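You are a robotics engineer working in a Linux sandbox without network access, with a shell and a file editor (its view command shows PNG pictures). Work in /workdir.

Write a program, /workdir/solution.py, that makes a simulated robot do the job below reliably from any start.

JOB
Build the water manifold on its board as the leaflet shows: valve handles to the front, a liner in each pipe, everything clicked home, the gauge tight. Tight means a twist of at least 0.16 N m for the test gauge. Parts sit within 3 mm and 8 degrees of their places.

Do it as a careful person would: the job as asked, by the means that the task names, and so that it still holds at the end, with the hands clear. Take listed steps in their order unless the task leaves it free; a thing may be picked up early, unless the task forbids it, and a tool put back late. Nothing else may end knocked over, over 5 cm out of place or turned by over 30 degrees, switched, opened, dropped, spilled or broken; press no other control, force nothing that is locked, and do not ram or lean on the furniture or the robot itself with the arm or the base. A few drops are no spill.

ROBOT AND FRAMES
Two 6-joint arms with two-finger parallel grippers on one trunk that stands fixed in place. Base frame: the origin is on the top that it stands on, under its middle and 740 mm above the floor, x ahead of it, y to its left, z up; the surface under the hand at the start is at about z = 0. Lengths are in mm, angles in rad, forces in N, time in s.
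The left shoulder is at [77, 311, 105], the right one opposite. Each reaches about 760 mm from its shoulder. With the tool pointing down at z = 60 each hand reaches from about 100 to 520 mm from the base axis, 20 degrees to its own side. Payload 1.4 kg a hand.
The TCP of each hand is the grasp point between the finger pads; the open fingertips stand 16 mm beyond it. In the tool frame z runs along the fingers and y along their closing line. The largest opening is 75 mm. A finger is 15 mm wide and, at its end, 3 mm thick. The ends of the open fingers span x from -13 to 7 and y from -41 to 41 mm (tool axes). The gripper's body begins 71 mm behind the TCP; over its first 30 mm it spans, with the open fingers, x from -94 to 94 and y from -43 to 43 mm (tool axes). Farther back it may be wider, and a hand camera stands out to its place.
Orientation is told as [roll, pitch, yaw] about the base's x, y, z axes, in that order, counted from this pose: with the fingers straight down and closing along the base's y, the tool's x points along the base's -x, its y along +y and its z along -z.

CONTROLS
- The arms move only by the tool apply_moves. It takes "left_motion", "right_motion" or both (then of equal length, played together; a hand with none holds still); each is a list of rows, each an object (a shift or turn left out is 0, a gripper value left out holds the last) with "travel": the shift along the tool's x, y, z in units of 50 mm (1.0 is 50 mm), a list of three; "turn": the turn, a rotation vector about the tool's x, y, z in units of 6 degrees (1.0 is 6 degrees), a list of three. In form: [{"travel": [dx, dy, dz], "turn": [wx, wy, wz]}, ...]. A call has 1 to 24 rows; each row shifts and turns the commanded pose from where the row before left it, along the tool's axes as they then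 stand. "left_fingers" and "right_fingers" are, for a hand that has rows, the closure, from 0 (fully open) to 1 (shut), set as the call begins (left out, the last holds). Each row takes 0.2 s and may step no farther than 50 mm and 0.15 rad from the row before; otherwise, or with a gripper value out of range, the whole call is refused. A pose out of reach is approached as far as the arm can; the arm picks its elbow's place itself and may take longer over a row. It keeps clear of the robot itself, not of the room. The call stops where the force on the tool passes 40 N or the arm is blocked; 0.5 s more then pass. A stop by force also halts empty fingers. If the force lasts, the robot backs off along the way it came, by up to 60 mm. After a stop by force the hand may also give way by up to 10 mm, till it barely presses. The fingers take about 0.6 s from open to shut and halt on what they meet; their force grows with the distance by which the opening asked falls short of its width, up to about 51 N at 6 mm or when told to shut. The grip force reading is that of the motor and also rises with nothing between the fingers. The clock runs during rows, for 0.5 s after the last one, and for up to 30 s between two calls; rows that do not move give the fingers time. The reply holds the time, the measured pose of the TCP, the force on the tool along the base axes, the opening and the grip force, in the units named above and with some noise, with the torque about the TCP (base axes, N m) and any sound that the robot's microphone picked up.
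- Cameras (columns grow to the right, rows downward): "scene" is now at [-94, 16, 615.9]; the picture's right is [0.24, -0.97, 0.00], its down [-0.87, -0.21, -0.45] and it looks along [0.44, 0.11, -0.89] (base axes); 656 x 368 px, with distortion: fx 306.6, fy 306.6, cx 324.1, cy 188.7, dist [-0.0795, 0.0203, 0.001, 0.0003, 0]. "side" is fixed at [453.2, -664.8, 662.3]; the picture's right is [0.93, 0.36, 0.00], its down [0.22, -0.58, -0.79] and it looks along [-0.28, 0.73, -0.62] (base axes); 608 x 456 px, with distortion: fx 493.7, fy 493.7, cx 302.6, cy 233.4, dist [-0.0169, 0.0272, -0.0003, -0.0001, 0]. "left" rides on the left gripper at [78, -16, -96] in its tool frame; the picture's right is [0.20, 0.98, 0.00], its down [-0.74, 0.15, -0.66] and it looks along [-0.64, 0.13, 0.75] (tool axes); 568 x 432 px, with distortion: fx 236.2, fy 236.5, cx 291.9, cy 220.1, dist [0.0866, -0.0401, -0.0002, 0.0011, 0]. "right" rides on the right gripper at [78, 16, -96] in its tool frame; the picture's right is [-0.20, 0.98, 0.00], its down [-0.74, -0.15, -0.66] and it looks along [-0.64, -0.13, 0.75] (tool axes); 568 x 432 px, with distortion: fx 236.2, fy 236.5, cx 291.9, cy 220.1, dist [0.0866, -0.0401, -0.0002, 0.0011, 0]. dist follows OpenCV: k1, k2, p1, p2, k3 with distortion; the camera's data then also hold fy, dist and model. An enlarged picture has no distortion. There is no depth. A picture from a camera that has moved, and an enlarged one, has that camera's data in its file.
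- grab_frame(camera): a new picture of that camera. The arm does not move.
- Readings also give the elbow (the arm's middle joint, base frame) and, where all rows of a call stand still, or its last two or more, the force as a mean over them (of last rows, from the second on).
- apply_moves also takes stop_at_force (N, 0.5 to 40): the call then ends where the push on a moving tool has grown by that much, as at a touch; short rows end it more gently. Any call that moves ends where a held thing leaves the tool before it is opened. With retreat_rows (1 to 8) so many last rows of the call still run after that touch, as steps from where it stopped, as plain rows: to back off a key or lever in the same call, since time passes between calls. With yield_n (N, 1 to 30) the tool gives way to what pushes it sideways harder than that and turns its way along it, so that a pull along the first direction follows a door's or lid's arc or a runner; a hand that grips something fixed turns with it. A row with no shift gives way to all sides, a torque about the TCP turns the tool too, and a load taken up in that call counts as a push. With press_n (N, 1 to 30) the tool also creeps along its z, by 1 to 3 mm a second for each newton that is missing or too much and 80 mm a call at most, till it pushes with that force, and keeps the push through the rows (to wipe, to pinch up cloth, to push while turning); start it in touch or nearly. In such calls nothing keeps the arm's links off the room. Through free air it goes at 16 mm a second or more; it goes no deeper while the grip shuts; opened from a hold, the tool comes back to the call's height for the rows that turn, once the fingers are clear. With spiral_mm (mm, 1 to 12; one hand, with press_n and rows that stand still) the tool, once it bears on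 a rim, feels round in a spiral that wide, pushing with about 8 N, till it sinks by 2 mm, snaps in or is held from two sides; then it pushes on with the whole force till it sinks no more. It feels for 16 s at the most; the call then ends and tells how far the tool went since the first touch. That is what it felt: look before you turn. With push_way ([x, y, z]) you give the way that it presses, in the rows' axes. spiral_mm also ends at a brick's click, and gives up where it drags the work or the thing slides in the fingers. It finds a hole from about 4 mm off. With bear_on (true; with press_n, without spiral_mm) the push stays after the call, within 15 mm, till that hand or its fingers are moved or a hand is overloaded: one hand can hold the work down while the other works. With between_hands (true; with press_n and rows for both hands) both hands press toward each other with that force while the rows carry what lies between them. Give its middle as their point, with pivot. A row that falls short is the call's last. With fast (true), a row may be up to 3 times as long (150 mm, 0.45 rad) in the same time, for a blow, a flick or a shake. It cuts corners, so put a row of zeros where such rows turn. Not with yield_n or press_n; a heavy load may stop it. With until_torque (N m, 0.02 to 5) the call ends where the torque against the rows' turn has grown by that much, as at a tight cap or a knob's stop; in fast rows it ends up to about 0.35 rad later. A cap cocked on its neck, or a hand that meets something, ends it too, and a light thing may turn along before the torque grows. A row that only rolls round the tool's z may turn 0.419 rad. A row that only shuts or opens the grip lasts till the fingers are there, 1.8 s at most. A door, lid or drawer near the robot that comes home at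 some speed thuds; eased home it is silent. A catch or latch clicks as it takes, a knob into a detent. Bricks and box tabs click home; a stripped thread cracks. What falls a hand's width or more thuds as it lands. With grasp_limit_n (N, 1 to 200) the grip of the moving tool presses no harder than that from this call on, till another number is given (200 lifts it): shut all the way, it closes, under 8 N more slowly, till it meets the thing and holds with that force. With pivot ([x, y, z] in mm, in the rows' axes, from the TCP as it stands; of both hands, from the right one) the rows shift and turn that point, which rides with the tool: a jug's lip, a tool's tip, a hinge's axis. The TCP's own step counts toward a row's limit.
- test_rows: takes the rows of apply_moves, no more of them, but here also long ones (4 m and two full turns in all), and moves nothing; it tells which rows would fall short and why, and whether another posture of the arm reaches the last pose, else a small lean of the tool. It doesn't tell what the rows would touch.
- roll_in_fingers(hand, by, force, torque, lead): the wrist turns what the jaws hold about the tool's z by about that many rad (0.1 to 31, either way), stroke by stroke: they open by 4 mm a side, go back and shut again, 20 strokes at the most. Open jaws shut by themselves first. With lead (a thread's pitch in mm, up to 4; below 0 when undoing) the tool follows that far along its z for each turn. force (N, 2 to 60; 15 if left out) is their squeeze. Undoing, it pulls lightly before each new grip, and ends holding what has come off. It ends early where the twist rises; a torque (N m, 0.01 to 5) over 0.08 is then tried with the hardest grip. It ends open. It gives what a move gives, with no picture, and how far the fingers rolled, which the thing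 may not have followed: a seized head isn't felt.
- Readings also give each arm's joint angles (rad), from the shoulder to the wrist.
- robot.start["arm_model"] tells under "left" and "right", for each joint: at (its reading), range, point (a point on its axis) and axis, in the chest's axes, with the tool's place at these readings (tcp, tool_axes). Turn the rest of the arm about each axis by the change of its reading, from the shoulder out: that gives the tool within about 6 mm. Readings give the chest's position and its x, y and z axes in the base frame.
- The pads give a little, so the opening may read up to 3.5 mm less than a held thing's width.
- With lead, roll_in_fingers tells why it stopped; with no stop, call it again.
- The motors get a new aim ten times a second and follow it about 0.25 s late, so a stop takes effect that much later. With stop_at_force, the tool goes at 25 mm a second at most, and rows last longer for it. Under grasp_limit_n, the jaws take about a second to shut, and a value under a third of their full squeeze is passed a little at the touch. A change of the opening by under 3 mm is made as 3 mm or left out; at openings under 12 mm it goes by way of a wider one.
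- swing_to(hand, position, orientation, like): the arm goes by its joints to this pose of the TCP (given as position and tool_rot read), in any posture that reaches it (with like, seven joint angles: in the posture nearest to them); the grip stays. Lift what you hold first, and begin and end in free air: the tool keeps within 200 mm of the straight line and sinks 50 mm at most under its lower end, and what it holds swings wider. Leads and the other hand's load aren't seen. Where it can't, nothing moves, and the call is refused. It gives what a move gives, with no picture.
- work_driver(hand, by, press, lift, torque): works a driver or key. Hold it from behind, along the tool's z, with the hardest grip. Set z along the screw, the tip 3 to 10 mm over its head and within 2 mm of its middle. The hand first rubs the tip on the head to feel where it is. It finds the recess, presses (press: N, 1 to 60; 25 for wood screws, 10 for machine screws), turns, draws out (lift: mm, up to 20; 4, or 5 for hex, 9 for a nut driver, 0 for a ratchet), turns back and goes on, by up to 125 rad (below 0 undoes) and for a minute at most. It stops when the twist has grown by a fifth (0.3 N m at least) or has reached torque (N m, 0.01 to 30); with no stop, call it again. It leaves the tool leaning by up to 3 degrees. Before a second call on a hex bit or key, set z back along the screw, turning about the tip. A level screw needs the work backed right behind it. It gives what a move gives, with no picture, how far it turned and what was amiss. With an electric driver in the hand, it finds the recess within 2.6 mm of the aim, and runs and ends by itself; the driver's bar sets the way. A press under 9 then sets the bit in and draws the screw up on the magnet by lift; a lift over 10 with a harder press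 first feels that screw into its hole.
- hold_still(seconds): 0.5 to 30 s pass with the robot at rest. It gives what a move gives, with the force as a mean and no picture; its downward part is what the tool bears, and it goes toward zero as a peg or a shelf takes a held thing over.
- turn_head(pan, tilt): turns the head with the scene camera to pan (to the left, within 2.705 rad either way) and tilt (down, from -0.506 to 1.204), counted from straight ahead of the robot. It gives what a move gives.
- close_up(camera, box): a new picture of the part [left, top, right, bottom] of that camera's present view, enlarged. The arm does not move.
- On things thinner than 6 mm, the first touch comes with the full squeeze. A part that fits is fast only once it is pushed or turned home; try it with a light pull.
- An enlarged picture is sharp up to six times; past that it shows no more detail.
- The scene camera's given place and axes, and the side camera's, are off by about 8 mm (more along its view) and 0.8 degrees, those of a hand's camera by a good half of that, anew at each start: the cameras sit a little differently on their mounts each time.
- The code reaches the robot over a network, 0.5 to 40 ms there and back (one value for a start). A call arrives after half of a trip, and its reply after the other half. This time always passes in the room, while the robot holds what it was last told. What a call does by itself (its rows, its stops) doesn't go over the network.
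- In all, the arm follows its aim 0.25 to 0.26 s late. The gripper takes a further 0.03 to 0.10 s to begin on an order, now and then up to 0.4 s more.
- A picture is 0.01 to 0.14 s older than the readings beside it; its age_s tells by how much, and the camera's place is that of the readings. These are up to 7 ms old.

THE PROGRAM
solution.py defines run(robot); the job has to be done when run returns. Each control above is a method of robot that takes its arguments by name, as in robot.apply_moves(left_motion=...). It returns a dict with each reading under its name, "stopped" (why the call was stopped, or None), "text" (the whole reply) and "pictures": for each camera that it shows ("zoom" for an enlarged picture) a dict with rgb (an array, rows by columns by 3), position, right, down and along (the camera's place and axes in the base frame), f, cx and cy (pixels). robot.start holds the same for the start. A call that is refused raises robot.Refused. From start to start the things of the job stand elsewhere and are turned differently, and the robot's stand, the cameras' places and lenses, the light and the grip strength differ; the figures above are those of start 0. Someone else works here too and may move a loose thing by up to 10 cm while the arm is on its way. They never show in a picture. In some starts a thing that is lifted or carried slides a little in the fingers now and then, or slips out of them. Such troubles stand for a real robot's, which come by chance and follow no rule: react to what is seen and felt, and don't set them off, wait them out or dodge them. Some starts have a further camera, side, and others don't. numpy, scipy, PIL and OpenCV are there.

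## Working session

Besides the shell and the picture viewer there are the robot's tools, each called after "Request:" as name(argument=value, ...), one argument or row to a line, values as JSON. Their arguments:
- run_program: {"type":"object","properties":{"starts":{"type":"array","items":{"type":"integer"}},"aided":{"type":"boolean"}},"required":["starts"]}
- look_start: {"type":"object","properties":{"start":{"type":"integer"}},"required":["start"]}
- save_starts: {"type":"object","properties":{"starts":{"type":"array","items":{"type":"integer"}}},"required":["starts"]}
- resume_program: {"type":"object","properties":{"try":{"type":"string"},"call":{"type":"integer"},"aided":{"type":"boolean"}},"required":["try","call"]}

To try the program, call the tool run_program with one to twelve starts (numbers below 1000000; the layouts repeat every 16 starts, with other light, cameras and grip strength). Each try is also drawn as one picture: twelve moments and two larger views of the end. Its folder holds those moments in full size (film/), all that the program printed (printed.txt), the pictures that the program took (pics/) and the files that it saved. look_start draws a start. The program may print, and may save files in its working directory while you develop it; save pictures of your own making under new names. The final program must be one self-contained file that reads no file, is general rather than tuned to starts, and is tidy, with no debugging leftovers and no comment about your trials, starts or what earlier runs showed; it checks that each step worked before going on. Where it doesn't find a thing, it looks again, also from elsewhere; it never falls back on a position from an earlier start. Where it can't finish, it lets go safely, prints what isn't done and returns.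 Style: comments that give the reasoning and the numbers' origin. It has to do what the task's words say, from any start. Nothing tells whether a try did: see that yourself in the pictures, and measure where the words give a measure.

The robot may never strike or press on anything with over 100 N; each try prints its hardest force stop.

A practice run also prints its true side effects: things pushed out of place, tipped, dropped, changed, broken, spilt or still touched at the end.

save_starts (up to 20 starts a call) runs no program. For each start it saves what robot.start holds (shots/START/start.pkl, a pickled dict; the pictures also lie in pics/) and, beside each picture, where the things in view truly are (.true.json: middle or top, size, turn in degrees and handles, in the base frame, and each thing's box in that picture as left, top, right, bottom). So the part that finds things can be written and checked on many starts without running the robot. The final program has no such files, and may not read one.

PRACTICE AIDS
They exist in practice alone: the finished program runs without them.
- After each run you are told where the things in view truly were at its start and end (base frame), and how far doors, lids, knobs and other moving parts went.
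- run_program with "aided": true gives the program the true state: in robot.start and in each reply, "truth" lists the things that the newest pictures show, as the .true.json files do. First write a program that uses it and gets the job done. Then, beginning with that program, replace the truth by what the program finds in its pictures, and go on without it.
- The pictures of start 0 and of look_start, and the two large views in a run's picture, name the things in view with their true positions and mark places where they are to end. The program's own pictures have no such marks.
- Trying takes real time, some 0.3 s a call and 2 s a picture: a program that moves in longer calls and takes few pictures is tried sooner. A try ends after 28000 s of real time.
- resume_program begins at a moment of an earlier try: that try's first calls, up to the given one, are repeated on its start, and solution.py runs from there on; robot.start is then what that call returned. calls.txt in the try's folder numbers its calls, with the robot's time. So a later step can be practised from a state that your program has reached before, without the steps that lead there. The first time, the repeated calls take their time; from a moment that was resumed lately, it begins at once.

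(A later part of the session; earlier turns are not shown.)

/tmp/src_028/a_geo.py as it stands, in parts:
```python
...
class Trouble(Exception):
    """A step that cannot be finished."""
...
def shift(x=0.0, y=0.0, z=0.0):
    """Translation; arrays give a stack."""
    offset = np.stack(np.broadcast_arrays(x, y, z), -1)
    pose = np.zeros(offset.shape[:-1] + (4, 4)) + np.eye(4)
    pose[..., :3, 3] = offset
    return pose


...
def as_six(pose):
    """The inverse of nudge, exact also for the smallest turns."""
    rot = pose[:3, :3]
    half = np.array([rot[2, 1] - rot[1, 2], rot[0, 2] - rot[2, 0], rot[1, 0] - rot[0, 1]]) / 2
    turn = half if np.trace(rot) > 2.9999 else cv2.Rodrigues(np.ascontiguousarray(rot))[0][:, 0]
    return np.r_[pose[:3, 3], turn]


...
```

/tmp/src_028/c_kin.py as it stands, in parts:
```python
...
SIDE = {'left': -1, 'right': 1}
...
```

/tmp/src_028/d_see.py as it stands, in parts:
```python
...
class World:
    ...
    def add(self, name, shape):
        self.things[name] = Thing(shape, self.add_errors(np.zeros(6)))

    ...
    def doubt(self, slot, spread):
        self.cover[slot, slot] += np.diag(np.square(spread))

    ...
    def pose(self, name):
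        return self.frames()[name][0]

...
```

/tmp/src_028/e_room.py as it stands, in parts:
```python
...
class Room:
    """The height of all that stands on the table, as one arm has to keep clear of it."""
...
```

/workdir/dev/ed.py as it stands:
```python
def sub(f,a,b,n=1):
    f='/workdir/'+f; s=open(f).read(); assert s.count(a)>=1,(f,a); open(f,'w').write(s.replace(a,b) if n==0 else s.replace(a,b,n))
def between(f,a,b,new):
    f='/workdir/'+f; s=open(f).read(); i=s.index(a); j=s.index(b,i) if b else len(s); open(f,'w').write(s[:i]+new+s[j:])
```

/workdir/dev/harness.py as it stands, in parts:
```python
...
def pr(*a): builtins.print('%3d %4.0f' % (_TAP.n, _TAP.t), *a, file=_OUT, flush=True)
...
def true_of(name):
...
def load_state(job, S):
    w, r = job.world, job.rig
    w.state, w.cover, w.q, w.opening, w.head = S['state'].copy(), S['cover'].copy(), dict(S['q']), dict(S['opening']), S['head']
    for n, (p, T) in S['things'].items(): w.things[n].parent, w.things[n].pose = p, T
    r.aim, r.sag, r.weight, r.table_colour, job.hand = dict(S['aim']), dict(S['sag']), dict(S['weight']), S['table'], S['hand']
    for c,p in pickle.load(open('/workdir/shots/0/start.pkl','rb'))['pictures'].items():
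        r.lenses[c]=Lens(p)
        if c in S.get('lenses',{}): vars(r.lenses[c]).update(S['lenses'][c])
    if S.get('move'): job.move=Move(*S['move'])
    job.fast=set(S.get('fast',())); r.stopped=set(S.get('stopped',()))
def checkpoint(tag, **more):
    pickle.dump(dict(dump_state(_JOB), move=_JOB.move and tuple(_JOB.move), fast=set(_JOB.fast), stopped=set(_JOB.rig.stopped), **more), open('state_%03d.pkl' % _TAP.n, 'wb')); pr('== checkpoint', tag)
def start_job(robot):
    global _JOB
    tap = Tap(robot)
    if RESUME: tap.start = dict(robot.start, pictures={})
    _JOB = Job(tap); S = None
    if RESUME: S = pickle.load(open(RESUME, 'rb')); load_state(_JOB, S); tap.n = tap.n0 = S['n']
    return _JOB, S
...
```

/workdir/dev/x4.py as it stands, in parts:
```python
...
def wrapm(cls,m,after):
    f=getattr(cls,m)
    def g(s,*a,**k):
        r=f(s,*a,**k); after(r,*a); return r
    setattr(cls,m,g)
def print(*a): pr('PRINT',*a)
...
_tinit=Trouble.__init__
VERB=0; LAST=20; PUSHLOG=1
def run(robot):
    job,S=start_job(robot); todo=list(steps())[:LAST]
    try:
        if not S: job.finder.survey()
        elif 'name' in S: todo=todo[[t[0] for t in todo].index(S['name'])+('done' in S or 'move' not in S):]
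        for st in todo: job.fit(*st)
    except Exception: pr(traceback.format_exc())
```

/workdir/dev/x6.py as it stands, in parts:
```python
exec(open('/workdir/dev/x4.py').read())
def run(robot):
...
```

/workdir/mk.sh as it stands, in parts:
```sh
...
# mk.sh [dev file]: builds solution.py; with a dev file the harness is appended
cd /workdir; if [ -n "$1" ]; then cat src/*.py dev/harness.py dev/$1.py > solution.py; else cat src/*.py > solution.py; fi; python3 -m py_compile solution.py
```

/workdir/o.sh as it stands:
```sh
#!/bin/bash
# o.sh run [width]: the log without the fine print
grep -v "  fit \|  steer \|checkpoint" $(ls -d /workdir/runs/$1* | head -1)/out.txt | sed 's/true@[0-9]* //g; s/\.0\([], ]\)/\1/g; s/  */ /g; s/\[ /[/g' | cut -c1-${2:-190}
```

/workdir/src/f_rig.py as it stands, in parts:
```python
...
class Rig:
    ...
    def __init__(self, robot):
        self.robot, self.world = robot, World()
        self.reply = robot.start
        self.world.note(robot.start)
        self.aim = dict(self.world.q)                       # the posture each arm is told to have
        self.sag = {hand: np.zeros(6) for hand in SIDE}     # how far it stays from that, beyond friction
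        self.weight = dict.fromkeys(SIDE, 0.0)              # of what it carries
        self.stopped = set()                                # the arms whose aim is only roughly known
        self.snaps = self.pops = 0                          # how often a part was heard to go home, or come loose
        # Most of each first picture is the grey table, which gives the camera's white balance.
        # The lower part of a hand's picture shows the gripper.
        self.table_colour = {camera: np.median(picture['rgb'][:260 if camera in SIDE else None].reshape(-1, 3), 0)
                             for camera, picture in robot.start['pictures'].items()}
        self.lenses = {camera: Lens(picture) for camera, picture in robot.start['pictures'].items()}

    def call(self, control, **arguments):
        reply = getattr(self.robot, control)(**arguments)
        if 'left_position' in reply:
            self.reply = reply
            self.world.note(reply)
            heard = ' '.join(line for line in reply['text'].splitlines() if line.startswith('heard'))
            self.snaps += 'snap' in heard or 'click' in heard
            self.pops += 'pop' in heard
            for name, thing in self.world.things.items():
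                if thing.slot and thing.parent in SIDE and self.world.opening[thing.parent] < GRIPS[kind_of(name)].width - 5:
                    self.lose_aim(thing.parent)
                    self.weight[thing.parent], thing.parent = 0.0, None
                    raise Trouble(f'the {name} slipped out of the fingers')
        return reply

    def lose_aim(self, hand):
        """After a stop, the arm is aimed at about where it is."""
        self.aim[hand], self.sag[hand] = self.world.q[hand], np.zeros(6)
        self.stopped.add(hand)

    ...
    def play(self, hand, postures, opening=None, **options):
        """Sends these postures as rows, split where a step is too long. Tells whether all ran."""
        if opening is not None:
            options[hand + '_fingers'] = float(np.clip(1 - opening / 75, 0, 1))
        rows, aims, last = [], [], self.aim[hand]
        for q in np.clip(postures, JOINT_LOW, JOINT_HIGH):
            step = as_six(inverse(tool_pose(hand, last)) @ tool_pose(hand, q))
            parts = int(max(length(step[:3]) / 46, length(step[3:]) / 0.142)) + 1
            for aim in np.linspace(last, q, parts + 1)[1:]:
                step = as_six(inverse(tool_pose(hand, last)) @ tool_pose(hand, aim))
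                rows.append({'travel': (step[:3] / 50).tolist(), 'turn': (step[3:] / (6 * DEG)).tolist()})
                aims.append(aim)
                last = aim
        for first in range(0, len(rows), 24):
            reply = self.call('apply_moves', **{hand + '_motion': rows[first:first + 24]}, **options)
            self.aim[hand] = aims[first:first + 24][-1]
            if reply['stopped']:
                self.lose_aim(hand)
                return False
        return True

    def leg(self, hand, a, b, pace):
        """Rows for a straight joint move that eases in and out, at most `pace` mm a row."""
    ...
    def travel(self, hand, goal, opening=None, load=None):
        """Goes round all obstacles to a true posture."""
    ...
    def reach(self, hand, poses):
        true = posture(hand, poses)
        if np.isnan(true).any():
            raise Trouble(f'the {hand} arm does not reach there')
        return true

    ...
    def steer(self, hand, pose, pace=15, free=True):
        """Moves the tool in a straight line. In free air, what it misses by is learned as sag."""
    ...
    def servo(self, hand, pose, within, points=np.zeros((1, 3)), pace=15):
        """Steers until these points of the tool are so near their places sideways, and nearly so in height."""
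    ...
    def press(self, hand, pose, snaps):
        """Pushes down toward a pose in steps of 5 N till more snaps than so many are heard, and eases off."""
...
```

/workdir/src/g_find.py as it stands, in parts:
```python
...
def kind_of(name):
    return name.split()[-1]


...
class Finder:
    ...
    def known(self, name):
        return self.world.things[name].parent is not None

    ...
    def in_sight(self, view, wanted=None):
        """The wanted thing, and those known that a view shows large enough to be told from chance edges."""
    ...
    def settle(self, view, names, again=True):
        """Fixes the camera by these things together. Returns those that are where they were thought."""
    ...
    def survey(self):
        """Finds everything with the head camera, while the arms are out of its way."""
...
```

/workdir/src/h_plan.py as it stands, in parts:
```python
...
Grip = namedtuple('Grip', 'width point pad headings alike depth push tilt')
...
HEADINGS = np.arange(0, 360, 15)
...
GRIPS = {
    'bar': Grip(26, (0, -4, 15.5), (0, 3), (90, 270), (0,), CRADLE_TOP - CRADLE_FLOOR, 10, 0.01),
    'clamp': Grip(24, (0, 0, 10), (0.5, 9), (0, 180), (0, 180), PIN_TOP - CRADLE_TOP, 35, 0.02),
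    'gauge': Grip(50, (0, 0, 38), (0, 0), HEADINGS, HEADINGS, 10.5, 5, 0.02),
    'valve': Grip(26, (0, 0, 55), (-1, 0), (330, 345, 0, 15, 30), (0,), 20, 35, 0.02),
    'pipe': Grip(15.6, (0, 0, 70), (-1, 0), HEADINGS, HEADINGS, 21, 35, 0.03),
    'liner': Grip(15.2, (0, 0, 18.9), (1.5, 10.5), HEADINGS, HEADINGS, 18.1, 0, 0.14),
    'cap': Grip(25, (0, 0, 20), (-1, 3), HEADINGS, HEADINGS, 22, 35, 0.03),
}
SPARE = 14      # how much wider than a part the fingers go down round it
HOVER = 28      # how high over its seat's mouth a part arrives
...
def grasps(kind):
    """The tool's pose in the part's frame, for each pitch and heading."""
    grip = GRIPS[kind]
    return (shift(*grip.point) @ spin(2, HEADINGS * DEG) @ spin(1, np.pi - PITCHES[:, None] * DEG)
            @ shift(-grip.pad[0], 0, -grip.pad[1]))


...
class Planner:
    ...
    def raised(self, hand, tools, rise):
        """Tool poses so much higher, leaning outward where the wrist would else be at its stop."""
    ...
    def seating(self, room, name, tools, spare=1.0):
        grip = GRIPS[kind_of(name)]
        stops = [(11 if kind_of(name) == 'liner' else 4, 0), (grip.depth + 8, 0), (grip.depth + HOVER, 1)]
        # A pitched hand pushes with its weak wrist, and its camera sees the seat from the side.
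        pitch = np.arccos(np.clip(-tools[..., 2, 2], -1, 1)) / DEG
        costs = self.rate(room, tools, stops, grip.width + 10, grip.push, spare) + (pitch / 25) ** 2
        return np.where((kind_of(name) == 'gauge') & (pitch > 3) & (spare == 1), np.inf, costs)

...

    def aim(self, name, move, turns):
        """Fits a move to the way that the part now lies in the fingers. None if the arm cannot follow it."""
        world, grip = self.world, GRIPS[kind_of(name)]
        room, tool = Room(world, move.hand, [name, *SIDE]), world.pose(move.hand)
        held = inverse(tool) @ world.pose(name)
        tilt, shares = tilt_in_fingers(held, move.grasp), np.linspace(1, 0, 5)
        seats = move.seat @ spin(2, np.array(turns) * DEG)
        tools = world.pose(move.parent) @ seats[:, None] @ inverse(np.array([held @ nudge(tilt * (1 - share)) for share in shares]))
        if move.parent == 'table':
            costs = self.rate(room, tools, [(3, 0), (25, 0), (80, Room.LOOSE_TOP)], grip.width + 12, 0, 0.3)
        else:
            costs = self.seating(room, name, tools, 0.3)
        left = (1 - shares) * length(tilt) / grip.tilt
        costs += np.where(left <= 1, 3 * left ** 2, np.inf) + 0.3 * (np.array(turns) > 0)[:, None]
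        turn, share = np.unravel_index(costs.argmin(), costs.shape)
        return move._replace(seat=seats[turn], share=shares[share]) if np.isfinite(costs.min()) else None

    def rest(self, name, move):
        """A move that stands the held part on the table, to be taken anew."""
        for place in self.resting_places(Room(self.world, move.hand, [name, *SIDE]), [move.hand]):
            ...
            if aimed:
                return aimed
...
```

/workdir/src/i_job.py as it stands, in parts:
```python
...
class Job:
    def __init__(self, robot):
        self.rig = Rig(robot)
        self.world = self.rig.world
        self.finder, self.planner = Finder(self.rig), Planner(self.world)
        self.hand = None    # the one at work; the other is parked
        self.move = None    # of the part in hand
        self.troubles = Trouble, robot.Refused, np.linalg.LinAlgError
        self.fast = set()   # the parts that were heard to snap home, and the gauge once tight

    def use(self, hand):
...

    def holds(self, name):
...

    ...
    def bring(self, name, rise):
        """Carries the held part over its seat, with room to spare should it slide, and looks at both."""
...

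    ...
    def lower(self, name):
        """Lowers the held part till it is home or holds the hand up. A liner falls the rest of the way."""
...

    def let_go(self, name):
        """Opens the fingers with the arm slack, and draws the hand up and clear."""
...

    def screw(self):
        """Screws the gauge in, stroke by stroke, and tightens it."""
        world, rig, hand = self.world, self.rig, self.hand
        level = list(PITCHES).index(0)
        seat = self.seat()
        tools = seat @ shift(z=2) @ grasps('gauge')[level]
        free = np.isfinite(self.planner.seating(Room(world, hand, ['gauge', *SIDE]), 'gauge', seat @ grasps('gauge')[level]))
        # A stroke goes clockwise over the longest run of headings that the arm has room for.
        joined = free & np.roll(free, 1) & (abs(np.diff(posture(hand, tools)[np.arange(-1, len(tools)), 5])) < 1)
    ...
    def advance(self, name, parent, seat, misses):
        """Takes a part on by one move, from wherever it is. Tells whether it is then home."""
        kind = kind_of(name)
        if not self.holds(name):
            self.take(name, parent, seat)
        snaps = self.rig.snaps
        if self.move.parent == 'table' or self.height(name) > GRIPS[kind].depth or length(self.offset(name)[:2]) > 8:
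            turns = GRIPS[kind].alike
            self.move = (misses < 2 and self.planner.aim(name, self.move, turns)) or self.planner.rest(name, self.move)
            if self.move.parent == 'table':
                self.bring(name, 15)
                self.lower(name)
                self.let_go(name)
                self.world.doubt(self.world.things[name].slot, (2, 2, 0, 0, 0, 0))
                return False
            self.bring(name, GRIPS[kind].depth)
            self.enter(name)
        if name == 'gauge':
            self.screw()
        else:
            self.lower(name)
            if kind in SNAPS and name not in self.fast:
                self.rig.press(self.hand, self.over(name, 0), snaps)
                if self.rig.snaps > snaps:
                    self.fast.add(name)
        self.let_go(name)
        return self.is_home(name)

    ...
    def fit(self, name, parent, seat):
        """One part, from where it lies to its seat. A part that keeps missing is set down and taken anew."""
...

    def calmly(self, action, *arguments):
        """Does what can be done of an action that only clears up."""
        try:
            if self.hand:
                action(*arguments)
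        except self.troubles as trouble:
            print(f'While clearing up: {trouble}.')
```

```bash
cd /workdir && cat dev/ed.py && cat > /tmp/e1.py <<'EOF'
import sys; sys.path.insert(0,'dev')
from ed import *
sub('src/h_plan.py', """    'cap': Grip(25, (0, 0, 20), (-1, 3), HEADINGS, HEADINGS, 22, 35, 0.03),
""", """    'cap': Grip(25, (0, 0, 20), (-1, 3), HEADINGS, HEADINGS, 22, 35, 0.03),
    'hump': Grip(0, (0, 0, 17), (1, 15), HEADINGS, (0,), 12, 35, 0),    # of a clamp, under the shut fingers
""")
sub('src/h_plan.py', """    def aim(self, name, move, turns):""", """    def pushing(self, name):
        \"\"\"The hand, and its pose against a clamp, that pushes the clamp home.\"\"\"
        tools = self.world.pose(name) @ grasps('hump')
        costs = {hand: self.seating(Room(self.world, hand, [name, *SIDE]), 'hump', tools) for hand in SIDE}
        hand = min(SIDE, key=lambda hand: costs[hand].min())
        if not np.isfinite(costs[hand].min()):
            raise Trouble(f'no hand gets at the {name}')
        return hand, grasps('hump').reshape(-1, 4, 4)[costs[hand].argmin()]

    def aim(self, name, move, turns):""")
sub('src/f_rig.py', """            self.snaps += 'snap' in heard or 'click' in heard
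            self.pops += 'pop' in heard
""", """            self.snaps += 'snap' in heard or 'click' in heard
            self.popped |= 'pop' in heard
""")
sub('src/f_rig.py', """        self.snaps = self.pops = 0                          # how often a part was heard to go home, or come loose
""", """        self.snaps = 0                                      # how often a part was heard to go home
        self.popped = False                                 # whether one was heard to come loose again
""")
sub('src/f_rig.py', """            if reply['stopped']:
                self.lose_aim(hand)
                return False
""", """            if reply['stopped']:
                self.lose_aim(hand)
                return False
            if 'out of reach' in reply['text']:
                self.stopped.add(hand)
""")
sub('src/i_job.py', """            if self.move.parent == 'table':
                self.bring(name, 15)
                self.lower(name)
                self.let_go(name)
                self.world.doubt(self.world.things[name].slot, (2, 2, 0, 0, 0, 0))
                return False
""", """            if self.move.parent == 'table':
                self.set_down(name)
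                return False
""")
sub('src/i_job.py', """    def screw(self):""", """    def set_down(self, name):
        self.bring(name, 15)
        self.lower(name)
        self.let_go(name)
        self.world.doubt(self.world.things[name].slot, (2, 2, 0, 0, 0, 0))

    def screw(self):""")
sub('src/i_job.py', """    def calmly(self, action, *arguments):""", """    def push_home(self, name):
        \"\"\"Pushes on a clamp with the shut fingers, as the gauge leaves no room to grip it.\"\"\"
        world, rig = self.world, self.rig
        hand, grasp = self.planner.pushing(name)
        self.use(hand)
        above = self.planner.raised(hand, world.pose(name) @ grasp, GRIPS['hump'].depth + HOVER)
        rig.travel(hand, rig.reach(hand, above), 1)
        world.doubt(world.things[name].slot, (0, 0, 2, 0, 0, 0))
        view = rig.view(hand)
        self.finder.settle(view, self.finder.in_sight(view, name))
        rig.servo(hand, shift(z=6) @ world.pose(name) @ grasp, 1.5)
        rig.press(hand, world.pose(name) @ grasp, rig.snaps)
        rig.steer(hand, above, 12)

    def build(self):
        self.finder.survey()
        for name, parent, seat in steps():
            self.fit(name, parent, seat)
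            self.done.append(name)
            # A sideways push on a tall part rolls the bar, which can lever a clamp off its catch.
            if self.rig.popped:
                self.rig.popped = False
                for clamp in (part for part in self.done if kind_of(part) == 'clamp'):
                    self.calmly(self.push_home, clamp)

    def give_up(self):
        for name in filter(self.holds, self.finder.parts):
            self.move = self.planner.rest(name, self.move)
            self.set_down(name)

    def calmly(self, action, *arguments):""")
sub('src/i_job.py', """        self.fast = set()   # the parts""", """        self.done = []
        self.fast = set()   # the parts""")
s=open('src/i_job.py').read().replace("for name in filter(self.holds, self.finder.parts):", "for name in [name for name, _, _ in steps() if self.holds(name)]:")
s+='''

def run(robot):
    job = Job(robot)
    try:
        job.build()
    except job.troubles as trouble:
        print(f'Stopping: {trouble}.')
        job.calmly(job.give_up)
    job.calmly(job.use, None)
    left = [name for name, _, _ in steps() if name not in job.done]
    print('Not fitted: ' + ', '.join(left) + '.' if left else 'The manifold is built.')
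'''
open('src/i_job.py','w').write(s)
# harness
sub('dev/harness.py', "job.fast=set(S.get('fast',()));", "job.done=list(S.get('done_list',())); job.fast=set(S.get('fast',()));")
sub('dev/harness.py', "fast=set(_JOB.fast),", "fast=set(_JOB.fast), done_list=list(_JOB.done),")
between('dev/x4.py', "def run(robot):", None, None) if False else None
s=open('dev/x4.py').read()
s=s[:s.index('VERB=0; LAST=20')]+'''VERB=0; LAST=20; PUSHLOG=1; HOOK=None
wrapm(Job,'push_home',lambda r,name:pr('pushed home',name))
wrapm(Finder,'look_again',lambda r,name:pr('looked again',name,_JOB.finder.known(name) and (_JOB.world.things[name].parent,as_six(_JOB.world.pose(name)).round(2),true_of(name))))
_run=run; _steps=steps; _Job=Job
def run(robot):
    global Job, steps
    job,S=start_job(robot); todo=list(_steps())[:LAST]
    if S:
        job.finder.survey=lambda:None
        if 'name' in S:
            k=[t[0] for t in todo].index(S['name'])+('done' in S or 'move' not in S); job.done=[t[0] for t in todo[:k]]; todo=todo[k:]
    steps=lambda:todo; Job=lambda robot:job
    try:
        if HOOK: HOOK(job)
        _run(robot)
    except Exception: pr(traceback.format_exc())
    pr('END cpu %.0f'%time.process_time())
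'''
open('dev/x4.py','w').write(s)
EOF
python3 /tmp/e1.py && ./mk.sh x4 && echo ok
```

```text
def sub(f,a,b,n=1):
    f='/workdir/'+f; s=open(f).read(); assert s.count(a)>=1,(f,a); open(f,'w').write(s.replace(a,b) if n==0 else s.replace(a,b,n))
def between(f,a,b,new):
    f='/workdir/'+f; s=open(f).read(); i=s.index(a); j=s.index(b,i) if b else len(s); open(f,'w').write(s[:i]+new+s[j:])
ok
```

Request:
run_program(
  starts=[1,14],
  aided=true,
)

```text
start 1: the program ran to its end; ended at 273 s after 204 calls; force stops 0; side effects: none; picture: runs/031_start1/film.png
truly, at the start (base frame, mm): brass manifold bar middle [374.0, 98.0, 26.0], turned -106.0 degrees; pipe liner middle [285.0, -127.0, 18.0], turned -90.0 degrees; pipe liner middle [286.0, -169.0, 18.0], turned -85.0 degrees; pipe liner middle [285.0, -211.0, 18.0], turned -90.0 degrees; pipe liner middle [285.0, -254.0, 18.0], turned -80.0 degrees; saddle clamp middle [400.0, 493.0, 9.0], turned -60.0 degrees; saddle clamp middle [385.0, 385.0, 9.0], turned -62.0 degrees; test gauge middle [390.0, 565.0, 31.0], turned -90.0 degrees; red ball valve middle [293.0, 539.0, 33.0], turned -118.0 degrees; blue ball valve middle [210.0, 585.0, 33.0], turned -87.0 degrees; white ball valve middle [254.0, 422.0, 33.0], turned -113.0 degrees; orange ball valve middle [183.0, 507.0, 33.0], turned -75.0 degrees; red pipe length middle [360.0, -169.0, 48.0], turned -90.0 degrees; blue pipe length middle [360.0, -253.0, 48.0], turned -90.0 degrees; white pipe length middle [360.0, -127.0, 48.0], turned -90.0 degrees; orange pipe length middle [360.0, -211.0, 48.0], turned -90.0 degrees
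truly, at the end (base frame, mm): brass manifold bar middle [255.0, 145.0, 56.0], turned -90.0 degrees; pipe liner middle [285.0, -127.0, 18.0], turned -90.0 degrees; pipe liner middle [286.0, -169.0, 18.0], turned -85.0 degrees; pipe liner middle [285.0, -211.0, 18.0], turned -90.0 degrees; pipe liner middle [285.0, -254.0, 18.0], turned -80.0 degrees; saddle clamp middle [255.0, 308.0, 65.0], turned -90.0 degrees; saddle clamp middle [255.0, -18.0, 65.0], turned -90.0 degrees; test gauge middle [386.0, 555.0, 35.0], turned -93.0 degrees; red ball valve middle [293.0, 539.0, 33.0], turned -118.0 degrees; blue ball valve middle [210.0, 585.0, 33.0], turned -87.0 degrees; white ball valve middle [254.0, 422.0, 33.0], turned -113.0 degrees; orange ball valve middle [183.0, 507.0, 33.0], turned -75.0 degrees; red pipe length middle [360.0, -169.0, 48.0], turned -90.0 degrees; blue pipe length middle [360.0, -253.0, 48.0], turned -90.0 degrees; white pipe length middle [360.0, -127.0, 48.0], turned -90.0 degrees; orange pipe length middle [360.0, -211.0, 48.0], turned -90.0 degrees

start 14: the program ran to its end; ended at 429 s after 310 calls; force stops 0; side effects: none; picture: runs/031_start14/film.png
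truly, at the start (base frame, mm): brass manifold bar middle [377.0, -140.0, 26.0], turned -91.0 degrees; pipe liner middle [285.0, -427.0, 18.0], turned -90.0 degrees; pipe liner middle [285.0, -469.0, 18.0], turned -90.0 degrees; pipe liner middle [284.0, -511.0, 18.0], turned -89.0 degrees; pipe liner middle [285.0, -553.0, 18.0], turned -90.0 degrees; saddle clamp middle [271.0, 228.0, 9.0], turned -109.0 degrees; saddle clamp middle [286.0, 165.0, 9.0], turned -81.0 degrees; test gauge middle [390.0, 265.0, 31.0], turned -90.0 degrees; red ball valve middle [168.0, 90.0, 33.0], turned -72.0 degrees; blue ball valve middle [235.0, 295.0, 33.0], turned -68.0 degrees; white ball valve middle [168.0, 16.0, 33.0], turned -100.0 degrees; orange ball valve middle [294.0, 66.0, 33.0], turned -97.0 degrees; red pipe length middle [360.0, -469.0, 48.0], turned -90.0 degrees; blue pipe length middle [360.0, -553.0, 48.0], turned -90.0 degrees; white pipe length middle [360.0, -427.0, 48.0], turned -90.0 degrees; orange pipe length middle [360.0, -511.0, 48.0], turned -90.0 degrees
truly, at the end (base frame, mm): brass manifold bar middle [255.0, -155.0, 56.0], turned -90.0 degrees; pipe liner middle [285.0, -427.0, 18.0], turned -90.0 degrees; pipe liner middle [285.0, -469.0, 18.0], turned -90.0 degrees; pipe liner middle [284.0, -511.0, 18.0], turned -89.0 degrees; pipe liner middle [285.0, -553.0, 18.0], turned -90.0 degrees; saddle clamp middle [255.0, 8.0, 65.0], turned -90.0 degrees; saddle clamp middle [369.0, 1.0, 9.0], turned -120.0 degrees; test gauge middle [390.0, 265.0, 31.0], turned -90.0 degrees; red ball valve middle [168.0, 90.0, 33.0], turned -72.0 degrees; blue ball valve middle [235.0, 295.0, 33.0], turned -68.0 degrees; white ball valve middle [168.0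, 16.0, 33.0], turned -100.0 degrees; orange ball valve middle [294.0, 66.0, 33.0], turned -97.0 degrees; red pipe length middle [360.0, -469.0, 48.0], turned -90.0 degrees; blue pipe length middle [360.0, -553.0, 48.0], turned -90.0 degrees; white pipe length middle [360.0, -427.0, 48.0], turned -90.0 degrees; orange pipe length middle [360.0, -511.0, 48.0], turned -90.0 degrees
```

```bash
cd /workdir && ./o.sh 031_start1/ 180 | grep -v " push " | head -70
```

```text
grep: /workdir/runs/031_start1/calls.txt/out.txt: Not a directory
```

```bash
cd /workdir && ./o.sh 031_start14 180 | grep -v " push " | head -90
```

```text
 13 18 plan bar right 1.73 pitch 0 board [377, -140, 26] yaw -91 tilt 0 z [0, 51] est [376.8 -140.2 25. ]
 16 57 plan bar right 0.94 pitch 0 board [377, -140, 26] yaw -91 tilt 0 z [0, 51] est [377.4 -140.1 25. ]
 23 65 picked bar width 25.8 hold [0.2 0.4 2.3 -0.5 -0.3 0.1]
 25 67 sight off [1.5 -1.9 53. 3.4 0.9 -1.7] hold [0.3 0.6 2.1 -0.4 -0.4 0.1] [256, -157, 108] yaw -90 tilt 1 z [81, 135] est [256.9 -157.3 108.1]
 27 69 sight off [0.7 0. 30.9 3.9 -4.3 -0.3] hold [0.3 0.6 2.1 -0.4 -0.4 0. ] [255, -155, 86] yaw -90 tilt 0 z [59, 113] est [255.9 -155.4 86.1]
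 38 79 sight off [0.3 0.2 14.3 25.9 -2.5 -2. ] hold [0.4 0.9 2. 1.1 -0.4 -0.1] [255, -155, 69] yaw -90 tilt 2 z [39, 100] est [255.5 -155.7 69.4]
 41 83 lowered off [1.2 0.6 0.5 -2.4 -6.2 0.2]
 46 88 HOME bar off [0.1 0.5 0.4 0.9 0.9 -0. ] [255, -155, 56] yaw -90 tilt 0 z [30, 81] est [255.4 -154.9 55.5]
 46 88 plan first clamp left 1.99 pitch 0 board [271, 228, 9] yaw -109 tilt 0 z [0, 18] est [271.1 227.5 8.5]
 51 108 plan first clamp left 1.08 pitch 0 board [271, 228, 9] yaw -109 tilt 0 z [0, 18] est [272. 227. 8.5]
 58 115 picked first clamp width 23.2 hold [-3. 0.1 3. -0.2 -0.2 0.1]
 60 118 sight off [1.6 1.3 31.2 22.5 19. -5.2] hold [-3. 0. 3.1 -0.3 -0.2 0. ] [253, 7, 96] yaw -90 tilt 1 z [86, 105] est [254.2 6.7 95.8]
 64 121 sight off [1.1 1.3 16.6 4.9 -0.6 -3.1] hold [-2.8 0.1 3.2 -0.2 -0.4 0.1] [254, 7, 81] yaw -90 tilt 0 z [72, 90] est [254.9 6.6 81.1]
 69 125 sight off [0.1 0.2 3.4 5.5 4.4 -0.6] hold [-3. 0.1 3. -0. -0.2 -0. ] [255, 8, 68] yaw -90 tilt 0 z [59, 77] est [255.8 7.7 67.9]
 70 127 lowered off [0.2 0.7 1.8 5.5 4.3 -0.5]
 76 132 >> apply_moves heard: snap
 77 134 pressed 1
 82 137 HOME first clamp off [0.1 -0.1 1.2 0. -0.6 -0. ] [255, 8, 65] yaw -90 tilt 0 z [56, 74] est [255.9 7.9 65.7]
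 82 137 plan second clamp left 6.21 pitch 0 table [286, 165, 9] yaw -81 tilt 0 z [0, 18] est [286.9 165. 8.5]
 84 141 plan second clamp left 6.21 pitch 0 table [286, 165, 9] yaw -81 tilt 0 z [0, 18] est [286.9 164.4 8.5]
 91 149 picked second clamp width 23.2 hold [1.6 0. 1. 0.3 -0.2 -0.1]
 93 153 sight off [2.9 0.1 38.8 24.3 -72.9 6.3] hold [1.3 -0. -0.5 0.5 -0.4 -0.1] [129, -113, 46] yaw -180 tilt 4 z [35, 58] est [129.9 -112.3 47.2]
 99 161 lowered off [2.1 -0.8 2.2 1.4 -12.8 -0.6]
103 166 plan second clamp left 6.64 pitch 5 table [128, -114, 9] yaw -180 tilt 0 z [0, 18] est [130. -110. 8.5]
105 167 plan second clamp left 6.62 pitch 5 table [128, -114, 9] yaw -180 tilt 0 z [0, 18] est [129.3 -113.3 8.5]
112 176 picked second clamp width 23.2 hold [-0.5 0. 1.1 -0.2 0.5 0.2]
114 179 sight off [1.8 -1. 51.8 -10.5 35.1 -4.6] hold [-0.5 0.1 1.2 -0.3 0.5 0.3] [369, 2, 60] yaw -150 tilt 2 z [50, 70] est [369.7 2.3 60.3]
122 189 lowered off [1.5 -0.4 -0.8 -0.5 -3.1 2.2]
126 194 plan second clamp left 6.28 pitch 5 table [369, 2, 9] yaw -150 tilt 0 z [0, 18] est [370. 0. 8.5]
128 196 plan second clamp left 6.31 pitch 5 table [369, 2, 9] yaw -150 tilt 0 z [0, 18] est [369.5 1.8 8.5]
136 205 picked second clamp width 23.2 hold [0.1 0. 1.5 -0.1 0.1 -0.1]
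138 209 sight off [-3.1 -3.8 47. -6.8 15.4 2.2] hold [0.1 0. 1.5 -0.3 0.1 -0.1] [132, -113, 55] yaw -180 tilt 0 z [46, 64] est [133.7 -113. 55.5]
146 219 lowered off [-1.6 0.3 1.3 -0.5 11.4 -0.3]
150 224 plan second clamp left 6.62 pitch 5 table [128, -110, 9] yaw 180 tilt 0 z [0, 18] est [130. -110. 8.5]
152 225 plan second clamp left 6.61 pitch 5 table [128, -110, 9] yaw 180 tilt 0 z [0, 18] est [129.3 -110.4 8.5]
159 234 picked second clamp width 23.2 hold [0.5 0. 2.2 -0.2 0.1 0.1]
161 237 sight off [0.6 -1.3 50.3 -0.7 17. -5.3] hold [0.6 0. 2.2 -0.4 -0.1 0.1] [369, 1, 59] yaw -120 tilt 1 z [49, 69] est [370. 1.5 58.8]
169 247 lowered off [-0.2 -0. -0.3 2.1 11.3 -0. ]
173 252 plan second clamp left 6.26 pitch 5 table [368, 1, 9] yaw -120 tilt 0 z [0, 18] est [370. 0. 8.5]
175 254 plan second clamp left 6.34 pitch 5 table [368, 1, 9] yaw -120 tilt 0 z [0, 18] est [369.4 0.6 8.5]
182 262 picked second clamp width 23 hold [0.9 0.1 -0.6 -0.2 -0.8 0.1]
184 265 sight off [-0.9 -1.6 45.4 -10.7 15.1 10. ] hold [0.8 0. -0.7 -0.4 -0.4 0.1] [130, -111, 53] yaw -180 tilt 1 z [43, 62] est [131.6 -110.7 53.9]
191 274 lowered off [-0.8 0.3 1.6 -2.2 5.9 0. ]
195 279 plan second clamp left 6.65 pitch 5 table [127, -110, 9] yaw 180 tilt 0 z [0, 18] est [130. -110. 8.5]
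197 281 plan second clamp left 6.63 pitch 5 table [127, -110, 9] yaw 180 tilt 0 z [0, 18] est [129.6 -110.1 8.5]
204 289 picked second clamp width 23.2 hold [0. 0. 0.9 -0.3 0.2 -0.2]
206 292 sight off [-0.8 -0. 50.2 -10.1 22.3 -7. ] hold [0.1 -0. 0.9 -0.5 -0.1 -0.2] [369, -1, 57] yaw -121 tilt 1 z [48, 67] est [370.5 -0.4 58.7]
214 302 lowered off [-2.7 1. 1.2 4.7 15.6 -2.3]
218 307 plan second clamp left 6.28 pitch 5 table [370, -1, 9] yaw -120 tilt 0 z [0, 18] est [370. 0. 8.5]
220 308 plan second clamp left 6.31 pitch 5 table [370, -1, 9] yaw -120 tilt 0 z [0, 18] est [371.5 0.1 8.5]
227 317 picked second clamp width 23.2 hold [0.9 0. 0.7 -0.3 -0.8 -0.1]
229 321 sight off [-0.2 -1. 46.6 -5.2 23. 7.2] hold [0.8 -0. 0.6 -0.5 -0.3 -0.1] [129, -111, 54] yaw -180 tilt 1 z [45, 64] est [130.9 -110. 55.1]
236 330 lowered off [0.7 0.7 1.6 -2.8 6.1 2.4]
240 334 plan second clamp left 6.63 pitch 5 table [127, -108, 9] yaw 180 tilt 0 z [0, 18] est [130. -110. 8.5]
242 336 plan second clamp left 6.63 pitch 5 table [127, -108, 9] yaw 180 tilt 0 z [0, 18] est [128.9 -108.6 8.5]
249 344 picked second clamp width 23.2 hold [-0. 0. 3. -0.2 0.6 0. ]
251 348 sight off [-0.6 2.3 48.9 14.1 22.6 -10.4] hold [-0. 0. 3. -0.3 0.3 -0. ] [368, -3, 57] yaw -121 tilt 2 z [48, 67] est [369.3 -2.1 57.4]
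259 357 lowered off [-0.9 0.7 -0.1 -2.8 7.5 -0.3]
263 362 plan second clamp left 6.28 pitch 5 table [369, 0, 9] yaw -120 tilt 0 z [0, 18] est [370. 0. 8.5]
265 364 plan second clamp left 6.32 pitch 5 table [369, 0, 9] yaw -120 tilt 0 z [0, 18] est [370.8 -0.1 8.5]
272 372 picked second clamp width 23 hold [0.4 0. -1.2 -0.2 -0.6 0. ]
274 376 sight off [-1.1 0.5 44.2 -6.7 9.5 9.4] hold [0.3 -0. -1.2 -0.4 -0.3 -0. ] [127, -111, 52] yaw -180 tilt 1 z [43, 61] est [129.5 -111. 52.7]
281 384 lowered off [-1.3 1.7 1.6 -5.9 10. -2.2]
285 389 plan second clamp left 6.64 pitch 5 table [127, -110, 9] yaw 180 tilt 0 z [0, 18] est [130. -110. 8.5]
287 391 plan second clamp left 6.63 pitch 5 table [127, -110, 9] yaw 180 tilt 0 z [0, 18] est [129.3 -110.1 8.5]
294 399 picked second clamp width 23.2 hold [-1.5 0. 1.5 -0.2 0.3 0. ]
296 403 sight off [-2.9 -1.2 50.9 -1.1 25.5 -0.7] hold [-1.5 0. 1.4 -0.3 0.2 -0. ] [372, -1, 58] yaw -120 tilt 2 z [48, 68] est [372.9 -0.3 59.4]
304 413 lowered off [-0.8 0.2 0.6 1. 8.4 1.3]
308 418 PRINT Stopping: the second clamp could not be fitted.
310 429 PRINT Not fitted: second clamp, gauge, red valve, blue valve, white valve, orange valve, red pipe, blue pipe, white pipe, orange pipe, red liner, blue liner, white liner, o
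310 429 END cpu 69
```

```bash
cd /workdir && cat > o.sh <<'EOF'
#!/bin/bash
# o.sh run[_startN] [width]: the log without the fine print
d=runs/$1; [ -d $d ] || d=$(ls -d runs/$1* | head -1)
grep -v "  fit \|  steer \|checkpoint\|  push " /workdir/$d/out.txt | sed 's/true@[0-9]* //g; s/\.0\([], ]\)/\1/g; s/  */ /g; s/\[ /[/g' | cut -c1-${2:-170}
EOF
./o.sh 031_start1 | sed -n '22,200p' | head -50; grep "fit " runs/031_start1/out.txt | tail -30 | cut -c1-150
```

```text
 87 132 sight off [2.9 2.1 43.4 4.9 -21.4 4.6] hold [-0.9 -0.1 1.1 0.2 -0. 0.2] [258, -16, 107] yaw -90 tilt 1 z [98, 117] est [259.3 -16.1 107.8]
 89 134 sight off [0.4 -0.5 18.1 -0.5 -9.2 -1.5] hold [-0.9 -0.1 1.1 0.3 -0. 0.2] [256, -18, 82] yaw -90 tilt 1 z [73, 91] est [256.9 -18.7 82.6]
 94 138 sight off [-0.5 -0.4 4.2 1.1 2.2 -3.4] hold [-0.9 -0.1 1.1 0.3 0.1 0.1] [255, -18, 68] yaw -90 tilt 0 z [59, 77] est [256.1 -18.5 68.7]
 95 140 lowered off [0.3 -0.1 2.7 -0.1 2.4 -1.4]
101 146 >> apply_moves heard: snap
102 147 pressed 1
107 150 HOME second clamp off [-0.1 -0. 1.4 1.7 0.8 -0. ] [255, -18, 65] yaw -90 tilt 0 z [56, 74] est [256.4 -18.3 66. ]
107 150 plan gauge left 0.36 pitch 0 bar [390, 565, 31] yaw -90 tilt 0 z [8, 53] est [391. 564.6 30. ]
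109 156 plan gauge left 0.37 pitch 0 bar [390, 565, 31] yaw -90 tilt 0 z [8, 53] est [391. 564.6 30. ]
116 165 >> apply_moves stopped in row 4 (left hand): the held thing left the tool; the commanded pose is now the measured one
116 165 PRINT Trying again: the gauge slipped out of the fingers.
129 175 looked again gauge ('table', array([393.41, 555.38, 8. , -0. , 0. , 0. ]), '[386, 556, 35] yaw -93 tilt 36 z [-1, 71] est [393.4 555.4 30. ]')
129 175 plan gauge left 1.16 pitch 0 bar [386, 556, 35] yaw -93 tilt 36 z [-1, 71] est [393.4 555.4 30. ]
132 186 plan gauge left 0.38 pitch 0 bar [386, 556, 35] yaw -93 tilt 36 z [-1, 71] est [393.3 555. 30. ]
136 190 PRINT Trying again: the fingers did not close on the gauge.
138 193 plan gauge left 0.36 pitch 0 bar [386, 555, 35] yaw -93 tilt 37 z [-1, 71] est [393.3 555. 30. ]
140 194 plan gauge left 0.37 pitch 0 bar [386, 555, 35] yaw -93 tilt 37 z [-1, 71] est [393.4 555. 30. ]
144 199 PRINT Trying again: the fingers did not close on the gauge.
146 202 plan gauge left 0.37 pitch 0 bar [386, 555, 35] yaw -93 tilt 36 z [-1, 71] est [393.4 555. 30. ]
148 203 plan gauge left 0.37 pitch 0 bar [386, 555, 35] yaw -93 tilt 36 z [-1, 71] est [393.4 555. 30. ]
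152 208 PRINT Trying again: the fingers did not close on the gauge.
154 210 plan gauge left 0.37 pitch 0 bar [386, 555, 35] yaw -93 tilt 37 z [-1, 71] est [393.4 555. 30. ]
156 212 plan gauge left 0.37 pitch 0 bar [386, 555, 35] yaw -93 tilt 37 z [-1, 71] est [393.4 555. 30. ]
160 217 PRINT Trying again: the fingers did not close on the gauge.
162 220 plan gauge left 0.37 pitch 0 bar [386, 555, 35] yaw -93 tilt 37 z [-1, 71] est [393.4 555. 30. ]
164 221 plan gauge left 0.37 pitch 0 bar [386, 555, 35] yaw -93 tilt 37 z [-1, 71] est [393.4 554.9 30. ]
168 226 PRINT Trying again: the fingers did not close on the gauge.
170 229 plan gauge left 0.37 pitch 0 bar [386, 555, 35] yaw -93 tilt 37 z [-1, 72] est [393.4 554.9 30. ]
172 230 plan gauge left 0.37 pitch 0 bar [386, 555, 35] yaw -93 tilt 37 z [-1, 72] est [393.5 554.9 30. ]
176 235 PRINT Trying again: the fingers did not close on the gauge.
178 238 plan gauge left 0.37 pitch 0 bar [386, 555, 35] yaw -93 tilt 36 z [-2, 72] est [393.5 554.9 30. ]
180 239 plan gauge left 0.37 pitch 0 bar [386, 555, 35] yaw -93 tilt 36 z [-2, 72] est [393.4 554.8 30. ]
184 244 PRINT Trying again: the fingers did not close on the gauge.
186 247 plan gauge left 0.37 pitch 0 bar [386, 555, 35] yaw -93 tilt 37 z [-2, 72] est [393.4 554.8 30. ]
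188 249 plan gauge left 0.37 pitch 0 bar [386, 555, 35] yaw -93 tilt 37 z [-2, 72] est [393.4 554.7 30. ]
192 254 PRINT Trying again: the fingers did not close on the gauge.
194 256 plan gauge left 0.37 pitch 0 bar [386, 555, 35] yaw -93 tilt 37 z [-2, 72] est [393.4 554.7 30. ]
196 258 plan gauge left 0.37 pitch 0 bar [386, 555, 35] yaw -93 tilt 37 z [-2, 72] est [393.4 554.7 30. ]
200 263 PRINT Trying again: the fingers did not close on the gauge.
202 265 PRINT Stopping: the gauge could not be fitted.
204 273 PRINT Not fitted: gauge, red valve, blue valve, white valve, orange valve, red pipe, blue pipe, white pipe, orange pipe, red liner, blue liner, white liner, orang
204 273 END cpu 48
 65  107    fit left strain 1.9 first clamp 65/75/93
 65  107    fit left strain 3.2 first clamp 62/64/96
 76  118    fit left strain 1.6 board 45/96/97; bar 44/84/91; gauge 92/96/97; first clamp 100/61/98; red valve 100/81/64; white valve 100/84/79
 78  120    fit left strain 1.2 gauge 96/94/97; second clamp 100/98/98; red valve 97/89/65; white valve 57/88/71
 78  120    fit left strain 0.3 second clamp 100/98/98
 85  128    fit left strain 1.1 second clamp 65/97/93
 87  132    fit left strain 3.8 board 54/94/98; bar 62/84/81; pipe rack 77/91/96; liner rack 77/89/92; red pipe 81/75/70; blue pipe 31/80/39; white pi
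 87  132    fit left strain 0.7 second clamp 65/88/94
 89  134    fit left strain 1.6 board 44/94/97; bar 52/86/78; pipe rack 73/93/96; liner rack 71/90/90; red pipe 81/79/68; blue pipe 17/88/31; white pi
 89  134    fit left strain 0.4 second clamp 65/94/97
 94  138    fit left strain 1.3 board 39/94/92; bar 48/78/80; pipe rack 69/95/96; liner rack 64/94/94; red pipe 81/83/68; white pipe 49/81/65; orange 
 94  138    fit left strain 0.3 second clamp 65/94/94
107  150    fit left strain 1.6 board 45/96/95; bar 55/84/81; pipe rack 75/93/96; liner rack 75/92/94; second clamp 100/91/98; red pipe 81/78/68; blue
109  156    fit left strain 1.0 gauge 100/97/97; red valve 54/81/39
123  175    fit scene strain 0.6 board 78/89/95
129  175    fit scene strain 6.4 board 78/91/98
129  175    fit scene strain 5.1 board 63/84/98
129  175    fit scene strain 0.4 gauge 98/45/96
129  175    fit scene strain 1.1 gauge 98/46/96
129  175    fit scene strain 2.1 gauge 98/45/96
129  175    fit scene strain 0.0 
132  186    fit left strain 3.9 gauge 100/69/87; red valve 43/66/48
140  194    fit left strain 1.0 gauge 100/67/87; red valve 49/67/34
148  203    fit left strain 1.0 gauge 100/65/88; red valve 47/65/36
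156  212    fit left strain 0.9 gauge 100/66/88; red valve 50/71/34
164  221    fit left strain 0.8 gauge 100/73/88; red valve 49/73/36
172  230    fit left strain 1.1 gauge 100/70/87; red valve 51/70/36
180  239    fit left strain 0.7 gauge 100/72/88; red valve 50/73/34
188  249    fit left strain 0.7 gauge 100/72/88; red valve 51/74/35
196  258    fit left strain 0.8 gauge 100/69/88; red valve 51/73/30
```

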